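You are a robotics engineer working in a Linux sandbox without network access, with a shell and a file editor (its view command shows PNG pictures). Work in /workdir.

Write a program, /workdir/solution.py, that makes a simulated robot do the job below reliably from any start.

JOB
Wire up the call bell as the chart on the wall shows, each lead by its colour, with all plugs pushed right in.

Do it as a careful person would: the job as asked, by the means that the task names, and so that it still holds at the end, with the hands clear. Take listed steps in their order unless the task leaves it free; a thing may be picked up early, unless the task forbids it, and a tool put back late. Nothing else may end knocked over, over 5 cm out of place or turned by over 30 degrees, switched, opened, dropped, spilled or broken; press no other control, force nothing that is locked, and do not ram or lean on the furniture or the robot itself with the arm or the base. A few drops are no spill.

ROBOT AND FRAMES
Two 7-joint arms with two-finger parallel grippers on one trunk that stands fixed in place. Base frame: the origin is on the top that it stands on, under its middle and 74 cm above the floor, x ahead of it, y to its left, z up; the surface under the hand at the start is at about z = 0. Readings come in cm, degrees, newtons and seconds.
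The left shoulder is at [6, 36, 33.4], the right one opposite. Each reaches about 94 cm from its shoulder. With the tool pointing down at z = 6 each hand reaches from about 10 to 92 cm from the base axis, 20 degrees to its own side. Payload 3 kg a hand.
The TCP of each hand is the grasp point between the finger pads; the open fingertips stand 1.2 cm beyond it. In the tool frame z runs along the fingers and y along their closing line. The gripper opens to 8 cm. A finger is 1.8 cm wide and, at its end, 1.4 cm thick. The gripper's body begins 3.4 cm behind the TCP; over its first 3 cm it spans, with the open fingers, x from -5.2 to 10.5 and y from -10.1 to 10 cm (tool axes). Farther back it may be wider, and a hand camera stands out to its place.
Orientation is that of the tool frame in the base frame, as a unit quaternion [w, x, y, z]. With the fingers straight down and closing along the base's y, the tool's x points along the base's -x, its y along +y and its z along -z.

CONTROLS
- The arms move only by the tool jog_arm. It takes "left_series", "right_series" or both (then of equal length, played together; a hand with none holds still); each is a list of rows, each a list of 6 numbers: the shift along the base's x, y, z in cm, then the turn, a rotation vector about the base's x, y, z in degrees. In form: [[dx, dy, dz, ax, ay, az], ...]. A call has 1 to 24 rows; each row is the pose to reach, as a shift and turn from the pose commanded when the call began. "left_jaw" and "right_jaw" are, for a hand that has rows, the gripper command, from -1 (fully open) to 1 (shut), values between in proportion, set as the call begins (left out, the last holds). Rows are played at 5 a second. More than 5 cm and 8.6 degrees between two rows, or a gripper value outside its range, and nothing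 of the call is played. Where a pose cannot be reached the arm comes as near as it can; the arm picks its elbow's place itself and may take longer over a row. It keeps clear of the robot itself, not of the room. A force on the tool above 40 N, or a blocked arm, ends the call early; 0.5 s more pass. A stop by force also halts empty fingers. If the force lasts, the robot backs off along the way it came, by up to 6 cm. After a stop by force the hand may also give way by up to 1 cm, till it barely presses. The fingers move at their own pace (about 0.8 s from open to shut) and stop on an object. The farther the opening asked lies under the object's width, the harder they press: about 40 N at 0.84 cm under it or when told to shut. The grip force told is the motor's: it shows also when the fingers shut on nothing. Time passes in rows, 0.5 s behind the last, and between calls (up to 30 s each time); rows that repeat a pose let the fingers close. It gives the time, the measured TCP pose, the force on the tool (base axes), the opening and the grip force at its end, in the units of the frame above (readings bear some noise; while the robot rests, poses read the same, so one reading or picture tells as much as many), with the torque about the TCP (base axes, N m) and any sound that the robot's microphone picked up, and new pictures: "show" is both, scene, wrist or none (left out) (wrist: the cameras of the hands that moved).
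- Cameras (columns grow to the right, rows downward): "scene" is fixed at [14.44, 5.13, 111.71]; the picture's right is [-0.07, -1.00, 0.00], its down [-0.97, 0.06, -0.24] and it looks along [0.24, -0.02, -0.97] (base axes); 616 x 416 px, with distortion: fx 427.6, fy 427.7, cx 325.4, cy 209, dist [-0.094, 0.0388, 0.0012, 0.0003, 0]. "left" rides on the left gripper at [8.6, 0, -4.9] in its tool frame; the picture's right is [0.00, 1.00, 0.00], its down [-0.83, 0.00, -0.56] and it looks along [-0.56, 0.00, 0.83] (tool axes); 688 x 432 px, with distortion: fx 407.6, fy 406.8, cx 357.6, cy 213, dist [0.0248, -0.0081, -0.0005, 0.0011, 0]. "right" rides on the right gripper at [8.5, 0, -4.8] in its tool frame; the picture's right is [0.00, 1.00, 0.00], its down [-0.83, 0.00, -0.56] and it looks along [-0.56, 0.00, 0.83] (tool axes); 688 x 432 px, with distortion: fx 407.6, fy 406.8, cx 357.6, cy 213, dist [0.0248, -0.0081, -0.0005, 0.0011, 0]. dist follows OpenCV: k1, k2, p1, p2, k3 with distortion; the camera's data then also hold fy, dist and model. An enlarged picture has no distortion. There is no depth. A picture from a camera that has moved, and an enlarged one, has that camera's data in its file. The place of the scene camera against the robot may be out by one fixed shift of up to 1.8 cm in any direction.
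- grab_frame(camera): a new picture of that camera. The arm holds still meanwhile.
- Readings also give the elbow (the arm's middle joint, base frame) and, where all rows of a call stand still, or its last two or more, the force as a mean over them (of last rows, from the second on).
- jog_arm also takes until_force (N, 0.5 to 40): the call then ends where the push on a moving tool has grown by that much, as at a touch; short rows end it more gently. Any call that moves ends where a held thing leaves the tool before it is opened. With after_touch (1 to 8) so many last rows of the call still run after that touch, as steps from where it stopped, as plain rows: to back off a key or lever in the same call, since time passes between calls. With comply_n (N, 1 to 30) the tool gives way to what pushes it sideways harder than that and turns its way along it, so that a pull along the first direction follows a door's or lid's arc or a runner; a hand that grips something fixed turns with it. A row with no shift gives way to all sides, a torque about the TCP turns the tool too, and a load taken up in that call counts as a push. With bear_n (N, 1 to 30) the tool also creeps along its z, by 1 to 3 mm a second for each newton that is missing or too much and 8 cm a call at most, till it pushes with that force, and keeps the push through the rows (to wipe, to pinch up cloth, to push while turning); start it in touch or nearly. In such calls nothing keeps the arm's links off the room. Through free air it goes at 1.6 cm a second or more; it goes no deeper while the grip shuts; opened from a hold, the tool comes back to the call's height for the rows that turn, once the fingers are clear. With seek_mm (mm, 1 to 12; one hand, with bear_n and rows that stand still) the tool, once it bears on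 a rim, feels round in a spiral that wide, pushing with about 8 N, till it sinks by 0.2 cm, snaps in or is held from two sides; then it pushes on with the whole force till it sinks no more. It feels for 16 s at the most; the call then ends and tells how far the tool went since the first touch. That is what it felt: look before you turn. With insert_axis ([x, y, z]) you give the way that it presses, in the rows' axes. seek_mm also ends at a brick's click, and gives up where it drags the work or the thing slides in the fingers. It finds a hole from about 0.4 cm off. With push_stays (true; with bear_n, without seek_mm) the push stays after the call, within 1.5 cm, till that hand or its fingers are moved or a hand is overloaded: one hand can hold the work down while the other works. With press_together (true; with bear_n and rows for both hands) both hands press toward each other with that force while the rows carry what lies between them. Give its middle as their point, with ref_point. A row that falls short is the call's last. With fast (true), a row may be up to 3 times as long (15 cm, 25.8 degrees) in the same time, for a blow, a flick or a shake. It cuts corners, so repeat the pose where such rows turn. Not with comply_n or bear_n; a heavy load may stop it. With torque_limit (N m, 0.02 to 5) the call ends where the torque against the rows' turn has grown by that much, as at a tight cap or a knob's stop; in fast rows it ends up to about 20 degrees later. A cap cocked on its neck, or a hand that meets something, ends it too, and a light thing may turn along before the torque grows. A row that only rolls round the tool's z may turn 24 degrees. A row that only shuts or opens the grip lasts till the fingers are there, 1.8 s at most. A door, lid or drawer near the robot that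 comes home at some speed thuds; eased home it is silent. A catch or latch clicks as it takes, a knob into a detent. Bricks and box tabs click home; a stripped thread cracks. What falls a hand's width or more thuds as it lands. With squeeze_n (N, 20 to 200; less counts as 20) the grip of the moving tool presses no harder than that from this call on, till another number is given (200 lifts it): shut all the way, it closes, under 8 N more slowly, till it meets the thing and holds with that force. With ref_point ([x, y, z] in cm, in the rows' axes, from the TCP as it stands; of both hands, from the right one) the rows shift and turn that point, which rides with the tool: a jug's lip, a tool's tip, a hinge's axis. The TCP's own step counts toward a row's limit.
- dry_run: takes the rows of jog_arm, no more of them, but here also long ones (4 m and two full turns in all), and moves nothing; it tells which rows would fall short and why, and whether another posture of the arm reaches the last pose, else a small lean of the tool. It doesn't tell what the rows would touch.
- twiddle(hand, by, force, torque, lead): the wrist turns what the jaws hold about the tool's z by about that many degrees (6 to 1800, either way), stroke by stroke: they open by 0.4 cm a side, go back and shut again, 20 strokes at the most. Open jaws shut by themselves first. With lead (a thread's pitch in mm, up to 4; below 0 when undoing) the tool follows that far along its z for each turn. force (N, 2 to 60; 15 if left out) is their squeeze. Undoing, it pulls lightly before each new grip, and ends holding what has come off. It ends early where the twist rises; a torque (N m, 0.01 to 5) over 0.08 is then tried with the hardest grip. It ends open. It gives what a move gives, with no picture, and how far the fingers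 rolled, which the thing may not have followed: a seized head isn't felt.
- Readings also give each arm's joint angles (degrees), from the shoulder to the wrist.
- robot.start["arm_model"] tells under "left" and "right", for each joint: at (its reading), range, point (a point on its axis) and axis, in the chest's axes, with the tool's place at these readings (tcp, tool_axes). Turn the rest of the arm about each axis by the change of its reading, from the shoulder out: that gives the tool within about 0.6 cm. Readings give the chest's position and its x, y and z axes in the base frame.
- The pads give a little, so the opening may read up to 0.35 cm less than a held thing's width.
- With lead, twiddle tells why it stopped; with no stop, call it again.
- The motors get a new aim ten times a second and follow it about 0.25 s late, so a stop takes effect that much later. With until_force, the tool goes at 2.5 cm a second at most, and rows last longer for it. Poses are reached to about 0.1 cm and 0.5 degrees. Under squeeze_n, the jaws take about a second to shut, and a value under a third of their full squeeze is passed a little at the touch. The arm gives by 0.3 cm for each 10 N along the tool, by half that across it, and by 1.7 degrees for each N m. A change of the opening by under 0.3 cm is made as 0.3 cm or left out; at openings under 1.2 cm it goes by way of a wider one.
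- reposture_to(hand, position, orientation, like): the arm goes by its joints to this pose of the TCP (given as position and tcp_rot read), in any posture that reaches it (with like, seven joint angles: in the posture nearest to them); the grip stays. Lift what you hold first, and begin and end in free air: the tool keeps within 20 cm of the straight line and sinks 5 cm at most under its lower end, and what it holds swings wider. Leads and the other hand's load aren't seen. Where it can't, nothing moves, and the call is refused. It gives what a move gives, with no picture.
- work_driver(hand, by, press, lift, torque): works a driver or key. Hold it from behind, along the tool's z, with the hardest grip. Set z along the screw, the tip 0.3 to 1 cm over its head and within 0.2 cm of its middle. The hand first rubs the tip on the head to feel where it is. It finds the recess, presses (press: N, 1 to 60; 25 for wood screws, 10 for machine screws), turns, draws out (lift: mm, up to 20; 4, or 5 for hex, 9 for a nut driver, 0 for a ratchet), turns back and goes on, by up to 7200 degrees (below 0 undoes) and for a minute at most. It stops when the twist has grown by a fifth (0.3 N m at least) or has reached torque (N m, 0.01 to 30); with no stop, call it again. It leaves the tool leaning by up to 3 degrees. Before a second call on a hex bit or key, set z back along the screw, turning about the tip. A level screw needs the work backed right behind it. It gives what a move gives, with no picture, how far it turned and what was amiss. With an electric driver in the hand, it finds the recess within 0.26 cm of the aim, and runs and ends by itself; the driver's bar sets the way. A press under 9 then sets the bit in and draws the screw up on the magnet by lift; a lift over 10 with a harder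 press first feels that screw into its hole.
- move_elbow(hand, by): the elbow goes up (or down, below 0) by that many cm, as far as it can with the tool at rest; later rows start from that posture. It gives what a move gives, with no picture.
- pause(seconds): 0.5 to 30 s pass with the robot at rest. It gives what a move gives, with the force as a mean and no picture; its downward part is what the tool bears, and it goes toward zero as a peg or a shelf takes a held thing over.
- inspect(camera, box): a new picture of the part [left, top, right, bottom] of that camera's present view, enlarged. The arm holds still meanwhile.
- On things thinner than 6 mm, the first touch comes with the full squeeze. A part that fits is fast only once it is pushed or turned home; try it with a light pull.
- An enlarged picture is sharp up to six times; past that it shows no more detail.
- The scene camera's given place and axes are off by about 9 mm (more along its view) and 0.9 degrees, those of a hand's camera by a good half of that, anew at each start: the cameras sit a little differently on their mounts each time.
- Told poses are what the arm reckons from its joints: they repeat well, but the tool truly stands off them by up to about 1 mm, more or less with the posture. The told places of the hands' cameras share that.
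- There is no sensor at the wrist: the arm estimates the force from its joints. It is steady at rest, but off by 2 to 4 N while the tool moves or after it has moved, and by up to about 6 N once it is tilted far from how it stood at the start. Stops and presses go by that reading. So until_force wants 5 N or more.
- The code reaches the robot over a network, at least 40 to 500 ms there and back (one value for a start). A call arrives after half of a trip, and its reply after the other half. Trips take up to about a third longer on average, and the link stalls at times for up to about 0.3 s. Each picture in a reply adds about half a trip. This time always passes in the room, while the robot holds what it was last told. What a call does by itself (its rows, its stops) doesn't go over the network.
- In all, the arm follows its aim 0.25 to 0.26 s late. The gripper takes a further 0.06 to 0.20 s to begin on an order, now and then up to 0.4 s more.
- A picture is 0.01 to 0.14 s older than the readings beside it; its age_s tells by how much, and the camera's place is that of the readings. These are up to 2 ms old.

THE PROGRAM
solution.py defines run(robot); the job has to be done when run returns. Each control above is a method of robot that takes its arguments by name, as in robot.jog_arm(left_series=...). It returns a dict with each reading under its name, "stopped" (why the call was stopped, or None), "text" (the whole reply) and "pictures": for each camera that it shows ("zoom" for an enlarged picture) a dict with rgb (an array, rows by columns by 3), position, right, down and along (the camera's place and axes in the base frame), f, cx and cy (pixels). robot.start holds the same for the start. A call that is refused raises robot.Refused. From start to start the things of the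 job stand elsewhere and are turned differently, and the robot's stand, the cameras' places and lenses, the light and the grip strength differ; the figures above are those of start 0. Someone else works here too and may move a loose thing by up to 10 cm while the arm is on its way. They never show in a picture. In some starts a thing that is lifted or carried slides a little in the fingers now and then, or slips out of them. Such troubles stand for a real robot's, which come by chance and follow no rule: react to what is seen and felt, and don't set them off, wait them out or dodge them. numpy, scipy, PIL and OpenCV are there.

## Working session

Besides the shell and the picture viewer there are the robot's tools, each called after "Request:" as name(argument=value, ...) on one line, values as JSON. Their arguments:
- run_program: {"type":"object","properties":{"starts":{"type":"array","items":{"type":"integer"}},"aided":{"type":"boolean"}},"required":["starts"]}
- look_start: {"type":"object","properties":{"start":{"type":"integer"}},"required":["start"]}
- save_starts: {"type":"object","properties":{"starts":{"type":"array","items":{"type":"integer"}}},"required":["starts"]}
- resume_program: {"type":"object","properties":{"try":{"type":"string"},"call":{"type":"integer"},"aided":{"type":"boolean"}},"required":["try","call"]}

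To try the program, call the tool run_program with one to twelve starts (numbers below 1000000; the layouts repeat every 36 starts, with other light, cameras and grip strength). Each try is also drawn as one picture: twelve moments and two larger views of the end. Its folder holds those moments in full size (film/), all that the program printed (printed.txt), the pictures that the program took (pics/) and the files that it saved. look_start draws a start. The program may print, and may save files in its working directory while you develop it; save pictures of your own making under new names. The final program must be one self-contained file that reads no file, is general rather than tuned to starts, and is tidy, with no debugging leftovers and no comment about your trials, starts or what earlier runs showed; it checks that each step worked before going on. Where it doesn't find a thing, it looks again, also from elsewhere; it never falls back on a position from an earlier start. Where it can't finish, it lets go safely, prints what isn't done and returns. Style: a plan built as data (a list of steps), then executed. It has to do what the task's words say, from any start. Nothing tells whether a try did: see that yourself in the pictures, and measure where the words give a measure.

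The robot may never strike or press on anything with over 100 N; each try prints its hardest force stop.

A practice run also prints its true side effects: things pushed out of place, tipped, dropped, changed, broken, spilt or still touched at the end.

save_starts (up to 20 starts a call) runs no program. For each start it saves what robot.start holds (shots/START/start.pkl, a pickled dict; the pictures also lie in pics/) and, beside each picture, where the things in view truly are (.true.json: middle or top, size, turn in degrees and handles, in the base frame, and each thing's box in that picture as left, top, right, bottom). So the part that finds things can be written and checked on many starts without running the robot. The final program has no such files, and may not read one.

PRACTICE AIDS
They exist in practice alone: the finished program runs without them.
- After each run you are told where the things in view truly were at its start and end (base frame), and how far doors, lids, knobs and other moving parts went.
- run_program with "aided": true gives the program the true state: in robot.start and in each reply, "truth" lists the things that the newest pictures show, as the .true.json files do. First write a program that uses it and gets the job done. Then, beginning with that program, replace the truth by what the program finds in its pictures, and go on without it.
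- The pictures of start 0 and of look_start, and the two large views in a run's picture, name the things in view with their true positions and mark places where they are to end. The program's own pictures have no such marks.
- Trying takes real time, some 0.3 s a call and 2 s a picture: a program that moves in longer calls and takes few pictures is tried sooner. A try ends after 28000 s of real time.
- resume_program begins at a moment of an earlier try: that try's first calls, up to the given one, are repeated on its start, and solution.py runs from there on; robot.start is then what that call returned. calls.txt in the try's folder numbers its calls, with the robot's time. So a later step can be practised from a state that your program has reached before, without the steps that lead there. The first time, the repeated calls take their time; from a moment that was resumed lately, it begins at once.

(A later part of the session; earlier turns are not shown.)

```bash
cd /workdir && cat src/00_head.py src/10_geom.py src/20_arm.py
```

```text
from collections import Counter, namedtuple
from contextlib import suppress
from heapq import heappop, heappush
from itertools import chain, combinations, cycle, permutations, product

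import cv2
import numpy as np
from scipy.ndimage import map_coordinates
from scipy.optimize import least_squares
from scipy.spatial.distance import cdist
from scipy.spatial.transform import Rotation

UP = np.array([0.0, 0.0, 1.0])
CAMERA_PLACE = np.array([8.6, 0.0, -4.9])
CAMERA_AXIS = np.array([-0.5616, 0.0, 0.8274])
ELBOW_UP = np.array([0.0, -10.0, 0.0, 140.0, 0.0, 50.0, 0.0])
HAND_BALLS = np.array([[0, y, -6.8, 3.4] for y in (-7.5, -2.5, 2.5, 7.5)]
                      + [[9.2, 0, -6.0, 1.8], [-4.0, 0, -6.2, 2.5], [0, 4.5, -0.5, 1.7], [0, -4.5, -0.5, 1.7]])
WALL_BEHIND, WALL_LEFT, WALL_RIGHT, BOXES_TOP = 8.5, 50.0, -57.5, 14.6
MAST = np.array([[1, 0, 6, 8], [-2, 0, 20, 5], [-5, 0, 32, 5], [-8, 0, 44, 5], [-11, 0, 56, 5], [-14, 0, 68, 6], [-15, 0, 85, 13]])
LINK_BALLS = 10
ELBOW_INWARD = 88.0
HAND_BOXES = np.array([[[-2.2, -10.2, -10.0], [2.2, 10.2, -3.4]], [[-5.2, -1.8, -8.0], [0.0, 1.8, -4.5]],
                       [[0.0, -2.3, -9.0], [9.6, 2.3, -4.7]]])
SURVEY_VIEWS = [(14, 34, 0, 0), (16, 28, 35, 10), (8, 28, -30, 10), (2, 21, 0, 25), (20, 21, 0, 25)]
SCAN_VIEWS = [(15, 34, 0, 0), (-15, 34, 0, 0), (0, 44, 0, -16), (28, 36, 25, -8), (-28, 36, -25, -8), (10, 28, -30, 0),
              (-10, 28, 30, 0)]
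GUARD = 8.0
PLUG_OPENING, CABLE_OPENING, THIN = 2.3, 1.5, 0.08
PUSH_TILT, BODY_HOLD, BOOT_HOLD = 24.0, np.array([-2.7, 0.0, 0.87]), np.array([-4.5, 0.0, 0.47])
RING_RADIUS, SOCKET_HEIGHT = 0.92, 5.1
BOARD_TOP, WOOD = 0.6, np.array([145.0, 100.0, 60.0])
BODY_LENGTH, BODY_RADIUS = 3.0, 0.7
FINGERTIPS = np.array([0.0, 2.75, 9.2])
PIN_LENGTH = {"black": 1.0, "red": 3.0, "green": 3.0, "blue": 3.0, "yellow": 3.0}
COLOURS = list(PIN_LENGTH)
CABLE_LENGTH, TETHER = 38.0, 31.0
WAYPOINTS = [(34, 0, 32), (30, 16, 36), (30, -16, 36), (24, 0, 46), (42, 32, 40)]
SIDE_VIEWS = [(110, 0), (135, 0), (90, 0), (65, 0), (42, 10), (42, 0), (28, 5), (15, 10), (5, 15)]
HOME_GAP = 0.3
FREE, TIGHT = 3.0, 8.0
LIFTS = (14.0, 17.5, 21.0)
SHAKES = [(2.4, 0, 3), (4.0, -35, 3), (4.0, 35, 3), (4.0, -35, 0), (4.0, 35, 0), (2.4, 0, -3)]
CROSSING, VAIN, TUG, TRACED, MOVES = 10.0, 6.0, 27.0, 20, 9
LEEWAY, RETREAT = np.array([10, 3, 3, 8, 8, 3, 3, 15]), np.array([0, 0, 0, 1, 1, 0, 0, 0])
ARM_GIVE, FULL_PUSH, LAST_PUSH = 0.025, 38.0, 15.0
BOARD_FRONT, BOARD_LEFT, BOARD_RIGHT = -30.5, 35.5, -33.5
CABLE_GRIPS = [(0, 1.5), (28, 2.3), (-28, 2.3), (52, 3.9), (-52, 3.9), (68, 6.4), (-68, 6.4)]
CHART_INKS = {"black": (0.25, 0.25, 0.25), "red": (0.9, 0.2, 0.2), "green": (0.2, 0.65, 0.3), "blue": (0.2, 0.4, 0.95),
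              "yellow": (1.0, 0.85, 0.2)}
CHART_VIEWS = [(-3, 33, 40), (2, 33, 44), (-8, 33, 44), (-3, 30, 36), (-3, 38, 46)]
TRIES, ROUNDS, PATIENCE = 3, (TIGHT, 2 * TIGHT, 4 * TIGHT, 8 * TIGHT), 6000.0


# ---------------------------------------------------------------- geometry

def turn(axis, degrees):
    return Rotation.from_euler(axis, degrees, degrees=True).as_matrix()


def unit(v):
    v = np.asarray(v, float)
    return v / np.linalg.norm(v, axis=-1, keepdims=True)


def rotvec(matrix):
    return Rotation.from_matrix(matrix).as_rotvec(degrees=True)


def rotmat(vector):
    return Rotation.from_rotvec(vector, degrees=True).as_matrix()


def heading(direction):
    return np.degrees(np.arctan2(direction[1], direction[0]))


def attitude(yaw=0.0, tilt=0.0):
    """Tool axes with the fingers down, leaning forward by tilt, then turned by yaw."""
    return turn("z", yaw) @ turn("y", -tilt) @ np.diag([-1.0, 1.0, -1.0])


class Pose:
    def __init__(self, p, R):
        self.p, self.R = np.array(p, float), np.array(R, float)

    def shifted(self, by):
        return Pose(self.p + by, self.R)

    def towards(self, other, share):
        return Pose(self.p + (other.p - self.p) * share, rotmat(rotvec(other.R @ self.R.T) * share) @ self.R)

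    def gap(self, other):
        return np.linalg.norm(other.p - self.p), np.linalg.norm(rotvec(other.R @ self.R.T))


def camera_pose(target, distance, yaw, tilt):
    """Tool pose that aims the hand's camera at target."""
    R = attitude(yaw, tilt)
    return Pose(np.asarray(target, float) - R @ (distance * CAMERA_AXIS + CAMERA_PLACE), R)


# ---------------------------------------------------------------- arm model

class Linkage:
    """Kinematics of one arm, and a cover of balls for clearance checks."""

    def __init__(self, start, side):
        model = start["arm_model"][side]
        chest, frame = np.array(start["chest position"]), np.array(start["chest axes"]).T
        self.at, self.range = np.array(model["at"], float), np.array(model["range"], float)
        self.points = np.array(model["point"]) @ frame.T + chest
        self.axes = unit(np.array(model["axis"]) @ frame.T)
        self.tcp = frame @ model["tcp"] + chest
        self.tool = Rotation.from_matrix(frame @ np.array(model["tool_axes"]).T).as_matrix()

    def chain(self, q):
        turns = rotmat(self.axes * (q - self.at)[:, None])
        R, t, points, axes = np.eye(3), np.zeros(3), np.zeros((7, 3)), np.zeros((7, 3))
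        for i in range(7):
            points[i], axes[i] = R @ self.points[i] + t, R @ self.axes[i]
            R = R @ turns[i]
            t = points[i] - R @ self.points[i]
        return Pose(R @ self.tcp + t, R @ self.tool), points, axes

    def jacobian(self, q):
        pose, points, axes = self.chain(q)
        return pose, np.vstack([np.cross(axes, pose.p - points).T / 100, axes.T])

    def converge(self, q, goal, rounds=3):
        """Least joint motion to a near pose, as the arm's own controller moves. None if it is out of reach."""
        for _ in range(rounds + 1):
            pose, J = self.jacobian(q)
            error = np.r_[(goal.p - pose.p) / 100, np.radians(rotvec(goal.R @ pose.R.T))]
            if np.abs(error).max() < 4e-4:
                return q
            step = np.degrees(J.T @ np.linalg.solve(J @ J.T + 1e-5 * np.eye(6), error))
            q = q + step * min(1.0, 20 / np.abs(step).max())
        return None

    def follow(self, q, poses):
        """Postures that jogging straight through poses passes. None if it leaves the reach."""
        track, here = [q], self.chain(q)[0]
        for goal in poses:
            shift, angle = here.gap(goal)
            count = int(max(shift / 2.5, angle / 6)) + 1
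            for i in range(1, count + 1):
                q = self.converge(q, here.towards(goal, i / count))
                if q is None:
                    return None
                track.append(q)
            here = goal
        return track

    def postures(self, goal):
        """Postures that reach goal, from a sweep of the elbow to either side."""
        q = ELBOW_UP.copy()
        side = np.sign(self.points[0, 1])
        q[0] = -side * heading(goal.p - self.points[0])
        here = self.chain(q)[0]
        q[6] += side * (heading(goal.R[:, 0]) - heading(here.R[:, 0]))
        q[6] = (q[6] - self.range[6].mean() + 180) % 360 + self.range[6].mean() - 180
        track = self.follow(q, [goal])
        if track is None:
            return []
        found = [track[-1]]
        for sign in (1, -1):
            q, way = track[-1], sign * np.array([1.0, 0, -1, 0, 0, 0, 0])
            for _ in range(22):
                null = np.linalg.svd(self.jacobian(q)[1])[2][-1]
                way = null * np.sign(null @ way)
                q = self.converge(q + 12 * way, goal)
                if q is None:
                    break
                found.append(q)
        return [q for q in found if self.slack(q) > 0]

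    def slack(self, q):
        return min((q - self.range[:, 0]).min(), (self.range[:, 1] - q).min())

    def balls(self, q):
        """Rows of x, y, z, radius: the links first, the hand last."""
        pose, points, axes = self.chain(q)
        shoulder, upper, elbow, wrist, flange = points[[1, 2, 3, 4, 6]]
        lower = wrist - axes[4] * ((wrist - elbow) @ axes[4])
        links = [(shoulder, 9), (0.5 * (shoulder + upper), 7.5), (upper, 7), (elbow + 6 * axes[3], 7),
                 (elbow - 6 * axes[3], 7), (lower, 7), (0.7 * lower + 0.3 * wrist, 7.5),
                 (0.35 * lower + 0.65 * wrist, 10), (wrist + 6 * axes[5], 7), (wrist - 6 * axes[5], 7),
                 (pose.p - 24 * pose.R[:, 2], 5.5), (pose.p - 15 * pose.R[:, 2], 7)]
        hand = np.c_[HAND_BALLS[:, :3] @ pose.R.T + pose.p, HAND_BALLS[:, 3]]
        return np.vstack([[np.r_[centre, radius] for centre, radius in links], hand])


class Room:
    """The booth, placed by its sockets: origin under the middle of their row, x into the wall.

    Until it is measured it is taken to stand square before the robot, with its side walls nearer by doubt.
    """

    def __init__(self, origin=(50.0, 4.0, 0.0), yaw=0.0, doubt=3.0):
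        self.origin, self.yaw, self.R, self.doubt = np.array(origin, float), yaw, turn("z", yaw), doubt
        self.inward, self.left = self.R[:, 0], self.R[:, 1]

    def local(self, points):
        return (np.asarray(points, float) - self.origin) @ self.R

    def world(self, points):
        return np.asarray(points, float) @ self.R.T + self.origin

    def inset(self, points):
        """How far points lie inside the edges of the board; below 0 they are over the bare bench."""
        x, y, _ = self.local(points).T
        return np.min([x - BOARD_FRONT, BOARD_LEFT - y, y - BOARD_RIGHT], axis=0)

    def ground(self, points, margin=0.0):
        return self.origin[2] + BOARD_TOP * (self.inset(points) > -margin)

    def clearances(self, balls):
        """Least distances of the balls from each wall, the bench, the row of boxes and the robot's mast."""
        x, y, z = self.local(balls[:, :3]).T
        boxes = np.hypot(np.maximum(-x, 0), np.maximum(z - BOXES_TOP, 0))
        mast = np.linalg.norm(balls[:, None, :3] - MAST[:, :3], axis=2) - MAST[:, 3]
        gaps = [WALL_BEHIND - x, WALL_LEFT - self.doubt - y, y - WALL_RIGHT - self.doubt, z, boxes, mast.min(1)]
        return (np.array(gaps) - balls[:, 3]).min(1)


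def separation(a, b):
    return (np.linalg.norm(a[:, None, :3] - b[None, :, :3], axis=2) - a[:, None, 3] - b[None, :, 3]).min()
```

```bash
cd /workdir && cat src/30_view.py src/40_hand.py src/50_sockets.py src/55_chart.py
```

```text
# ---------------------------------------------------------------- pictures

class View:
    """A picture with its camera. mount corrects the camera's told place: shift (cm), then turn (degrees)."""

    def __init__(self, picture, mount=np.zeros(6)):
        self.picture = picture
        self.rgb = picture["rgb"].astype(np.float32)
        u, _, v = np.linalg.svd(np.array([picture["right"], picture["down"], picture["along"]], float))
        self.told = np.array(picture["position"], float), u @ v
        self.focal = np.array([picture["f"], picture.get("fy", picture["f"])], float)
        self.centre = np.array([picture["cx"], picture["cy"]], float)
        self.dist = np.array(picture.get("dist", np.zeros(5)), float)
        self.remount(mount)

    def remount(self, mount):
        place, axes = self.told
        self.eye, self.axes = place + mount[:3] @ axes, rotmat(mount[3:]) @ axes
        return self

    def project(self, points):
        local = (np.asarray(points, float) - self.eye) @ self.axes.T
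        depth = np.maximum(local[..., 2], 1e-3)
        x, y = np.clip(local[..., 0] / depth, -1.6, 1.6), np.clip(local[..., 1] / depth, -1.6, 1.6)
        k1, k2, p1, p2, k3 = self.dist
        r2 = x * x + y * y
        radial = 1 + r2 * (k1 + r2 * (k2 + r2 * k3))
        bent = np.stack([x * radial + 2 * p1 * x * y + p2 * (r2 + 2 * x * x),
                         y * radial + p1 * (r2 + 2 * y * y) + 2 * p2 * x * y], -1)
        return bent * self.focal + self.centre

    def rays(self, pixels):
        flat = (np.asarray(pixels, float).reshape(-1, 1, 2) - self.centre) / self.focal
        flat = cv2.undistortPoints(flat, np.eye(3), self.dist).reshape(-1, 2)
        return unit(np.c_[flat, np.ones(len(flat))] @ self.axes)

    def shows(self, points, margin=4):
        pixels = self.project(points)
        return ((pixels > margin) & (pixels < np.array(self.rgb.shape[1::-1]) - 1 - margin)).all(-1)

    def colours(self, pixels):
        pixels = np.asarray(pixels, np.float32)
        return cv2.remap(self.rgb, pixels[..., 0], pixels[..., 1], cv2.INTER_LINEAR, borderMode=cv2.BORDER_REPLICATE)

    def flatten(self, corner, across, down, size, scale):
        """The picture laid on a plane at scale pixels a cm, each pixel's place, and where the camera sees it."""
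        u, v = np.meshgrid(np.arange(int(size[0] * scale)) / scale, np.arange(int(size[1] * scale)) / scale)
        points = np.asarray(corner, float) + u[..., None] * across + v[..., None] * down
        return self.colours(self.project(points)), points, self.shows(points, 1)


# ---------------------------------------------------------------- hands

class Setback(Exception):
    """A step did not work; it may work when tried afresh."""


class Blocked(Setback):
    """A step cannot work as things lie now."""


class Hand:
    def __init__(self, rig, side):
        self.rig, self.side, self.sign = rig, side, 1 if side == "left" else -1
        self.arm = Linkage(rig.robot.start, side)
        self.mount = np.zeros(6)
        self.rest = min(self.arm.postures(Pose([28, 35 * self.sign, 60], attitude())), key=lambda q: abs(q[0]) + abs(q[2]))
        self.waypoints = [q for x, y, z in WAYPOINTS for q in self.arm.postures(Pose([x, y * self.sign, z], attitude()))[::3]]
        self.trail = []
        self.aim = self.pose

    @property
    def other(self):
        return self.rig.hands["right" if self.side == "left" else "left"]

    def reading(self, name):
        return np.array(self.rig.state[f"{self.side}_{name}"], float)

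    @property
    def pose(self):
        return Pose(self.reading("position"), Rotation.from_quat(np.roll(self.reading("tcp_rot"), -1)).as_matrix())

    @property
    def joints(self):
        return self.reading("joint angles")

    def look(self, around=None, width=None):
        """A new picture; enlarged so that it spans width cm about the point around, if that is given."""
        if around is None:
            reply = self.rig.call("grab_frame", camera=self.side)
        else:
            view = self.expected_view()
            size = np.array(view.rgb.shape[1::-1], float)
            half = size / 2 * np.clip(width * view.focal[0] / np.linalg.norm(around - view.eye) / size[0], 1 / 6, 1)
            middle = np.clip(view.project(around), half, size - half)
            box = [int(round(v)) for v in np.r_[middle - half, middle + half]]
            reply = self.rig.call("inspect", camera=self.side, box=box)
        return View(next(iter(reply["pictures"].values())), self.mount)

    def expected_view(self):
        """The camera as it stands now, without taking a picture."""
        start = self.rig.robot.start
        then = Pose(start[f"{self.side}_position"],
                    Rotation.from_quat(np.roll(start[f"{self.side}_tcp_rot"], -1)).as_matrix())
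        picture, now = dict(start["pictures"][self.side]), self.pose
        moved = now.R @ then.R.T
        picture["position"] = now.p + moved @ (picture["position"] - then.p)
        for name in ("right", "down", "along"):
            picture[name] = moved @ picture[name]
        return View(picture, self.mount)

    def can_jog(self, *poses):
        """Whether the arm keeps off its limits, the other arm and the room on a straight way through poses."""
        track, beside = self.arm.follow(self.joints, poses), self.other.joints
        least = np.minimum(-LEEWAY, self.margins([self.joints], beside, low=True) - 2)
        return track is not None and (self.margins(track, beside, low=True) > least).all()

    def jog(self, *poses, step=3.0, opening=None, settle=2, **options):
        """Straight moves through poses. Returns the reply of the last call."""
        if poses and not self.can_jog(*poses):
            raise Setback(f"the {self.side} arm has no room for its next move")
        rows, here = [], self.aim
        for goal in poses:
            shift, angle = here.gap(goal)
            count = int(max(shift / step, angle / 6)) + 1
            rows += [here.towards(goal, i / count) for i in range(1, count + 1)]
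            here = goal
        rows += [here] * settle
        if opening is not None:
            options[f"{self.side}_jaw"] = float(np.clip(1 - opening / 4, -1, 1))
        for first in range(0, len(rows), 24):
            part = rows[first:first + 24]
            series = [[*map(float, row.p - self.aim.p), *map(float, rotvec(row.R @ self.aim.R.T))] for row in part]
            reply = self.rig.call("jog_arm", **{f"{self.side}_series": series}, **options)
            self.aim = self.pose if reply["stopped"] or {"bear_n", "comply_n"} & set(options) else part[-1]
            if reply["stopped"]:
                break
        return reply

    def move(self, *poses, **options):
        """A jog that has to arrive."""
        for _ in range(2):
            reply = self.jog(*poses, **options)
            shift, angle = self.pose.gap(poses[-1])
            if reply["stopped"] or shift > 2.5 or angle > 6 or np.linalg.norm(self.reading("force")) > 12:
                break
            if shift < 0.3 and angle < 1.5:
                return
            self.aim, poses = self.pose, poses[-1:]
        raise Setback(f"the {self.side} hand did not get to its place ({reply['stopped'] or 'out of reach'})")

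    def relax(self):
        """Takes back as much as the arm has given under the force on the tool."""
        self.jog(self.aim.shifted(ARM_GIVE * self.reading("force")))
        self.aim = self.pose

    def set_jaws(self, opening):
        return self.jog(opening=opening, settle=3)

    def holds(self, least):
        """Whether the fingers are shut on something at least that thick, and no thicker than a plug."""
        return least < self.reading("opening") < 2 * BODY_RADIUS + 0.25

    def margins(self, track, beside, low=False):
        """How far a run of postures keeps off the joint limits, the other arm in posture beside, and the room."""
        others, margins = self.other.arm.balls(beside), []
        for q in track:
            balls = self.arm.balls(q)
            gaps = np.r_[separation(balls, others) - 2, self.rig.room.clearances(balls[:LINK_BALLS] if low else balls)]
            margins.append(np.r_[self.arm.slack(q) - 3, 6 * gaps])
        return np.min(margins, axis=0)

    def room_for(self, track, low=False):
        """How comfortable a run of postures is while the other arm rests: above 0 it is safe."""
        return self.margins(track, self.other.rest, low).min()

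    def best_posture(self, first, then=(), low=False):
        """A comfortable posture at first, for jogging on through then: its comfort and itself, or None."""
        def merit(comfort, q):
            return min(comfort, 20) - 0.03 * np.abs(q - self.joints).max() - 0.05 * abs(q[0] - ELBOW_INWARD)

        best = (-np.inf, -np.inf, None)
        starts = [(self.room_for([q], low), q) for q in self.arm.postures(first)]
        for comfort, q in sorted(starts, key=lambda start: -merit(*start)):
            if comfort > 0 and merit(comfort, q) > best[0]:
                track = self.arm.follow(q, then)
                comfort = self.room_for(track, low) if track else -np.inf
                if comfort > 0 and merit(comfort, q) > best[0]:
                    best = (merit(comfort, q), comfort, q)
        return best[1:]

    def route(self, q):
        """The shortest safe run of postures that ends at q, or None. An arm that starts too near something only draws away."""
        now, beside = self.joints, self.other.joints
        floor = np.minimum(0.0, self.margins([self.rest], self.other.rest) - 2)

        def safe(start, end):
            least = -np.inf
            for posture in np.linspace(start, end, int(np.abs(end - start).max() / 4) + 2):
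                margins = self.margins([posture], beside)
                if (margins < least).any():
                    return False
                least = np.minimum(floor, np.maximum(least + RETREAT, margins - 2))
            return True

        if safe(now, q):
            return [q]
        vias = self.arm.postures(self.pose)[::2] + self.waypoints + self.trail[-6:]
        nodes = [now, q] + [via for via in vias if (self.margins([via], beside) > floor).all()]
        lengths = cdist(nodes, nodes) + 40
        queue, reached = [(0.0, 0.0, (0, 0))], set()
        while queue:
            _, length, path = heappop(queue)
            if path[-1] not in reached and (path[-1] == 0 or safe(nodes[path[-2]], nodes[path[-1]])):
                if path[-1] == 1:
                    return [nodes[i] for i in path[2:]]
                reached.add(path[-1])
                for i, step in enumerate(lengths[path[-1]]):
                    heappush(queue, (length + step + lengths[i, 1], length + step, path + (i,)))
        return None

    def travel(self, q):
        """Through free air to the posture q, by the joints."""
        route = self.route(q)
        if route is None:
            raise Setback(f"the {self.side} arm has no free way")
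        for posture in route:
            pose = self.arm.chain(posture)[0]
            quat = np.roll(Rotation.from_matrix(pose.R).as_quat(), 1)
            self.trail.append(self.joints)
            reply = self.rig.call("reposture_to", hand=self.side, position=pose.p.tolist(),
                                  orientation=quat.tolist(), like=posture.tolist())
            self.aim = self.pose if reply["stopped"] else pose
            if reply["stopped"]:
                raise Setback(f"the {self.side} arm was stopped ({reply['stopped']})")

    def swing(self, goal, q=None, opening=8.0):
        """Through free air to goal, with the other arm out of the way."""
        if q is None:
            q = self.best_posture(goal)[1]
        if q is None:
            raise Setback(f"the {self.side} arm has no posture for {np.round(goal.p)}")
        self.other.park()
        self.travel(q)
        self.move(goal, opening=opening)

    def park(self):
        if np.abs(self.joints - self.rest).max() > 10:
            self.travel(self.rest)


class Rig:
    """The robot with its latest readings; snapped is set whenever a plug is heard to snap in."""

    def __init__(self, robot):
        self.robot, self.state, self.room, self.snapped = robot, robot.start, Room(), False
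        self.hands = {side: Hand(self, side) for side in ("left", "right")}

    def call(self, name, **arguments):
        try:
            reply = getattr(self.robot, name)(**arguments)
        except self.robot.Refused as why:
            raise Setback(f"{name} was refused: {why}")
        if "left_position" in reply:
            self.state = reply
        self.snapped |= "snap" in reply["text"]
        return reply


# ---------------------------------------------------------------- sockets

def ring_pattern(radius, face):
    """Grey values of a socket seen from the front, radius pixels wide, on a face of that brightness."""
    span = np.arange(-round(1.3 * radius), round(1.3 * radius) + 1)
    r = np.hypot(*np.meshgrid(span, span)) / radius
    return cv2.GaussianBlur(np.where(r < 0.38, 0.12, np.where(r < 1, 0.7, face)).astype(np.float32), (0, 0), 0.07 * radius)


def ring_middle(view, room, guess, radius=RING_RADIUS):
    """The exact middle of the ring near guess, on the upright plane through guess. None if it is not round."""
    angles = np.linspace(0, 2 * np.pi, 48, endpoint=False)
    spokes = np.outer(np.cos(angles), room.left) + np.outer(np.sin(angles), UP)
    steps = np.arange(0.66, 1.3, 0.02) * radius
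    terms = np.c_[np.ones(48), np.cos(angles), np.sin(angles), np.cos(2 * angles), np.sin(2 * angles)]
    for _ in range(3):
        points = guess + spokes[:, None] * steps[:, None]
        if not view.shows(points, 1).all():
            return None
        slope = np.diff(view.colours(view.project(points)).mean(2), axis=1)
        slope *= np.sign(slope.sum())
        weight = np.clip(slope - 0.3 * slope.max(1, keepdims=True), 0, None) + 1e-9
        edge = weight @ (steps[1:] + steps[:-1]) / 2 / weight.sum(1)
        fit = least_squares(lambda k: terms @ k - edge, [radius, 0, 0, 0, 0], loss="cauchy", f_scale=0.02)
        guess = guess + fit.x[1] * room.left + fit.x[2] * UP
    return guess if np.percentile(np.abs(fit.fun), 70) < 0.04 else None


def find_rings(view, room):
    """Pixels of all socket rings in a picture."""
    grey, points, seen = view.flatten(room.world([0, 50, 14]), -room.left, -UP, (100, 18), 10)
    grey, peaks = grey.mean(2), []
    for radius in RING_RADIUS * np.array([0.75, 0.87, 1.0, 1.15, 1.32]):
        for face in (1.0, 0.2):
            pattern = ring_pattern(10 * radius, face)
            edge = len(pattern) // 2
            score = np.pad(cv2.matchTemplate(grey, pattern, cv2.TM_CCOEFF_NORMED), edge) * seen
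            tops = (score > 0.72) & (score == cv2.dilate(score, np.ones((9, 9))))
            peaks += [(score[i, j], radius, points[i, j]) for i, j in zip(*np.nonzero(tops))]
    taken, pixels = [], []
    for _, radius, point in sorted(peaks, key=lambda peak: -peak[0]):
        if all(np.linalg.norm(point - other) > 1.5 for other in taken):
            taken.append(point)
            middle = ring_middle(view, room, point, radius)
            if middle is not None:
                pixels.append(view.project(middle))
    return np.reshape(pixels, (-1, 2))


def socket_row(sightings):
    """Groups ring sightings (hand, view, pixel) that lie on one level line; the groups run from left to right."""
    rays = np.array([view.rays(pixel)[0] for _, view, pixel in sightings])
    eyes = np.array([view.eye for _, view, _ in sightings])
    points = (eyes + rays * ((SOCKET_HEIGHT - eyes[:, 2]) / rays[:, 2])[:, None])[:, :2]
    lines = [(a, unit(b - a)) for a in points for b in points if b[1] - a[1] > 10]
    if not lines:
        return []
    start, way = max(lines, key=lambda line: np.exp(-((points - line[0]) @ [line[1][1], -line[1][0]]) ** 2).sum())
    near = np.flatnonzero(np.abs((points - start) @ [way[1], -way[0]]) < 1.0)
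    near = near[np.argsort(-points[near] @ way)]
    groups = np.split(near, np.flatnonzero(-np.diff(points[near] @ way) > 1.4) + 1)
    return [([sightings[i] for i in group], np.r_[points[group].mean(0), SOCKET_HEIGHT])
            for group in groups if len(group) > 1]


def adjust(groups, hands):
    """Fits the sockets' places and the mounts of both hand cameras to all sightings. Returns places and misses."""
    hands = list(hands)
    by_view = {}
    for number, (sightings, _) in enumerate(groups):
        for hand, view, pixel in sightings:
            by_view.setdefault((hands.index(hand), view), []).append((number, *pixel))
    by_view = {key: np.array(rows) for key, rows in by_view.items()}

    def misses(x):
        mounts, places = x[:12].reshape(2, 6), x[12:].reshape(-1, 3)
        return np.concatenate([(view.remount(mounts[i]).project(places[rows[:, 0].astype(int)]) - rows[:, 1:]).ravel()
                               for (i, view), rows in by_view.items()]
                              + [0.4 * x[:12], 4 * (places[:, 2] - SOCKET_HEIGHT)])

    x = np.concatenate([hand.mount for hand in hands] + [place for _, place in groups])
    for scale in (3.0, 0.5):
        x = least_squares(misses, x, loss="soft_l1", f_scale=scale).x
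    left = misses(x)[:-12 - len(groups)]
    for hand, mount in zip(hands, x[:12].reshape(2, 6)):
        hand.mount = mount
    return x[12:].reshape(-1, 3), left


# ---------------------------------------------------------------- the chart

def stretches(marks, bridge):
    """Slices over the runs of true marks; gaps up to bridge long do not part them."""
    where = np.flatnonzero(marks)
    return [slice(run[0], run[-1] + 1) for run in np.split(where, np.flatnonzero(np.diff(where) > bridge + 1) + 1) if len(run)]


def last_word(rgb):
    """The ink of the last word on a plain patch, cut to its outline; None if there is no writing."""
    grey = cv2.GaussianBlur(rgb.mean(2), (0, 0), 0.7)
    ink = np.abs(grey - np.median(grey))
    ink = np.clip(ink / max(np.percentile(ink, 98), 12.0), 0, 1)
    lines = [line for line in stretches((ink > 0.55).sum(1) > 1, 0) if line.stop - line.start > 6]
    if not lines:
        return None
    line = ink[lines[-1]]
    word = line[:, stretches((line > 0.55).any(0), 0.32 * len(line))[-1]]
    return word if word.shape[1] > 3 else None


def likeness(word, other):
    """How alike two words look, 1 at best."""
    a, b = (cv2.GaussianBlur(cv2.resize(ink, (72, 24)), (0, 0), 1.0) for ink in (word, other))
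    stretch = word.shape[1] / word.shape[0] * other.shape[0] / other.shape[1]
    return np.corrcoef(a.ravel(), b.ravel())[0, 1] - 0.5 * abs(np.log(stretch))


def socket_words(views, room, place):
    """The word over the socket at place, from each picture that shows it."""
    patches = [view.flatten(place + 2.25 * room.left + 3.9 * UP, -room.left, -UP, (4.5, 2.75), 20) for view in views]
    return [word for word in (last_word(rgb) for rgb, _, seen in patches if seen.all()) if word is not None]


def bar_colour(patch):
    """The colour of the bar that runs across a patch of paper."""
    lines = np.median(patch, axis=1)
    lines /= np.percentile(lines, 75, axis=0)
    bar = lines[np.argmin(np.percentile(patch.min(2), 95, axis=1))]
    return min(CHART_INKS, key=lambda colour: np.linalg.norm(bar - CHART_INKS[colour]))


def chart_rows(view, room):
    """The rows of the chart: each bar's colour, with the words in the frames at its two ends."""
    rgb, _, seen = view.flatten(room.world([WALL_BEHIND, 45, 60]), -room.left, -UP, (90, 46), 12)
    grey = cv2.GaussianBlur(rgb.mean(2), (0, 0), 0.8)
    paper = (grey > 0.78 * cv2.morphologyEx(grey, cv2.MORPH_CLOSE, np.ones((25, 25)))) | ~seen
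    stats = cv2.connectedComponentsWithStats(paper.astype(np.uint8), connectivity=4)[2][1:]
    frames = sorted((x, y, w, h) for x, y, w, h, area in stats if 100 < w < 280 and 30 < h < 80 and area > 0.5 * w * h)
    rows = []
    for left, right in combinations(frames, 2):
        if abs(left[1] - right[1]) < 15 and right[0] - left[0] - left[2] > 60:
            words = [last_word(rgb[y + 4:y + h - 4, x + 6:x + w - 6]) for x, y, w, h in (left, right)]
            if all(word is not None for word in words):
                rows.append((bar_colour(rgb[left[1]:left[1] + left[3], left[0] + left[2] + 12:right[0] - 12]), words))
    return rows


def match_chart(rows, labels):
    """For each socket number that the chart names, its colour. None if the reading is not beyond doubt."""
    if sorted(colour for colour, _ in rows) != sorted(COLOURS):
        return None
    scores = np.array([[max([-1.0] + [likeness(word, seen) for seen in label]) for label in labels]
                       for _, words in rows for word in words])
    second, best = np.sort(scores, axis=1)[:, -2:].T
    wiring = {number: rows[i // 2][0] for i, number in enumerate(scores.argmax(1))}
    note("   CHART", np.round(best, 2), np.round(best - second, 2))
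    return wiring if len(wiring) == len(scores) and best.min() > 0.55 and (best - second).min() > 0.04 else None
```

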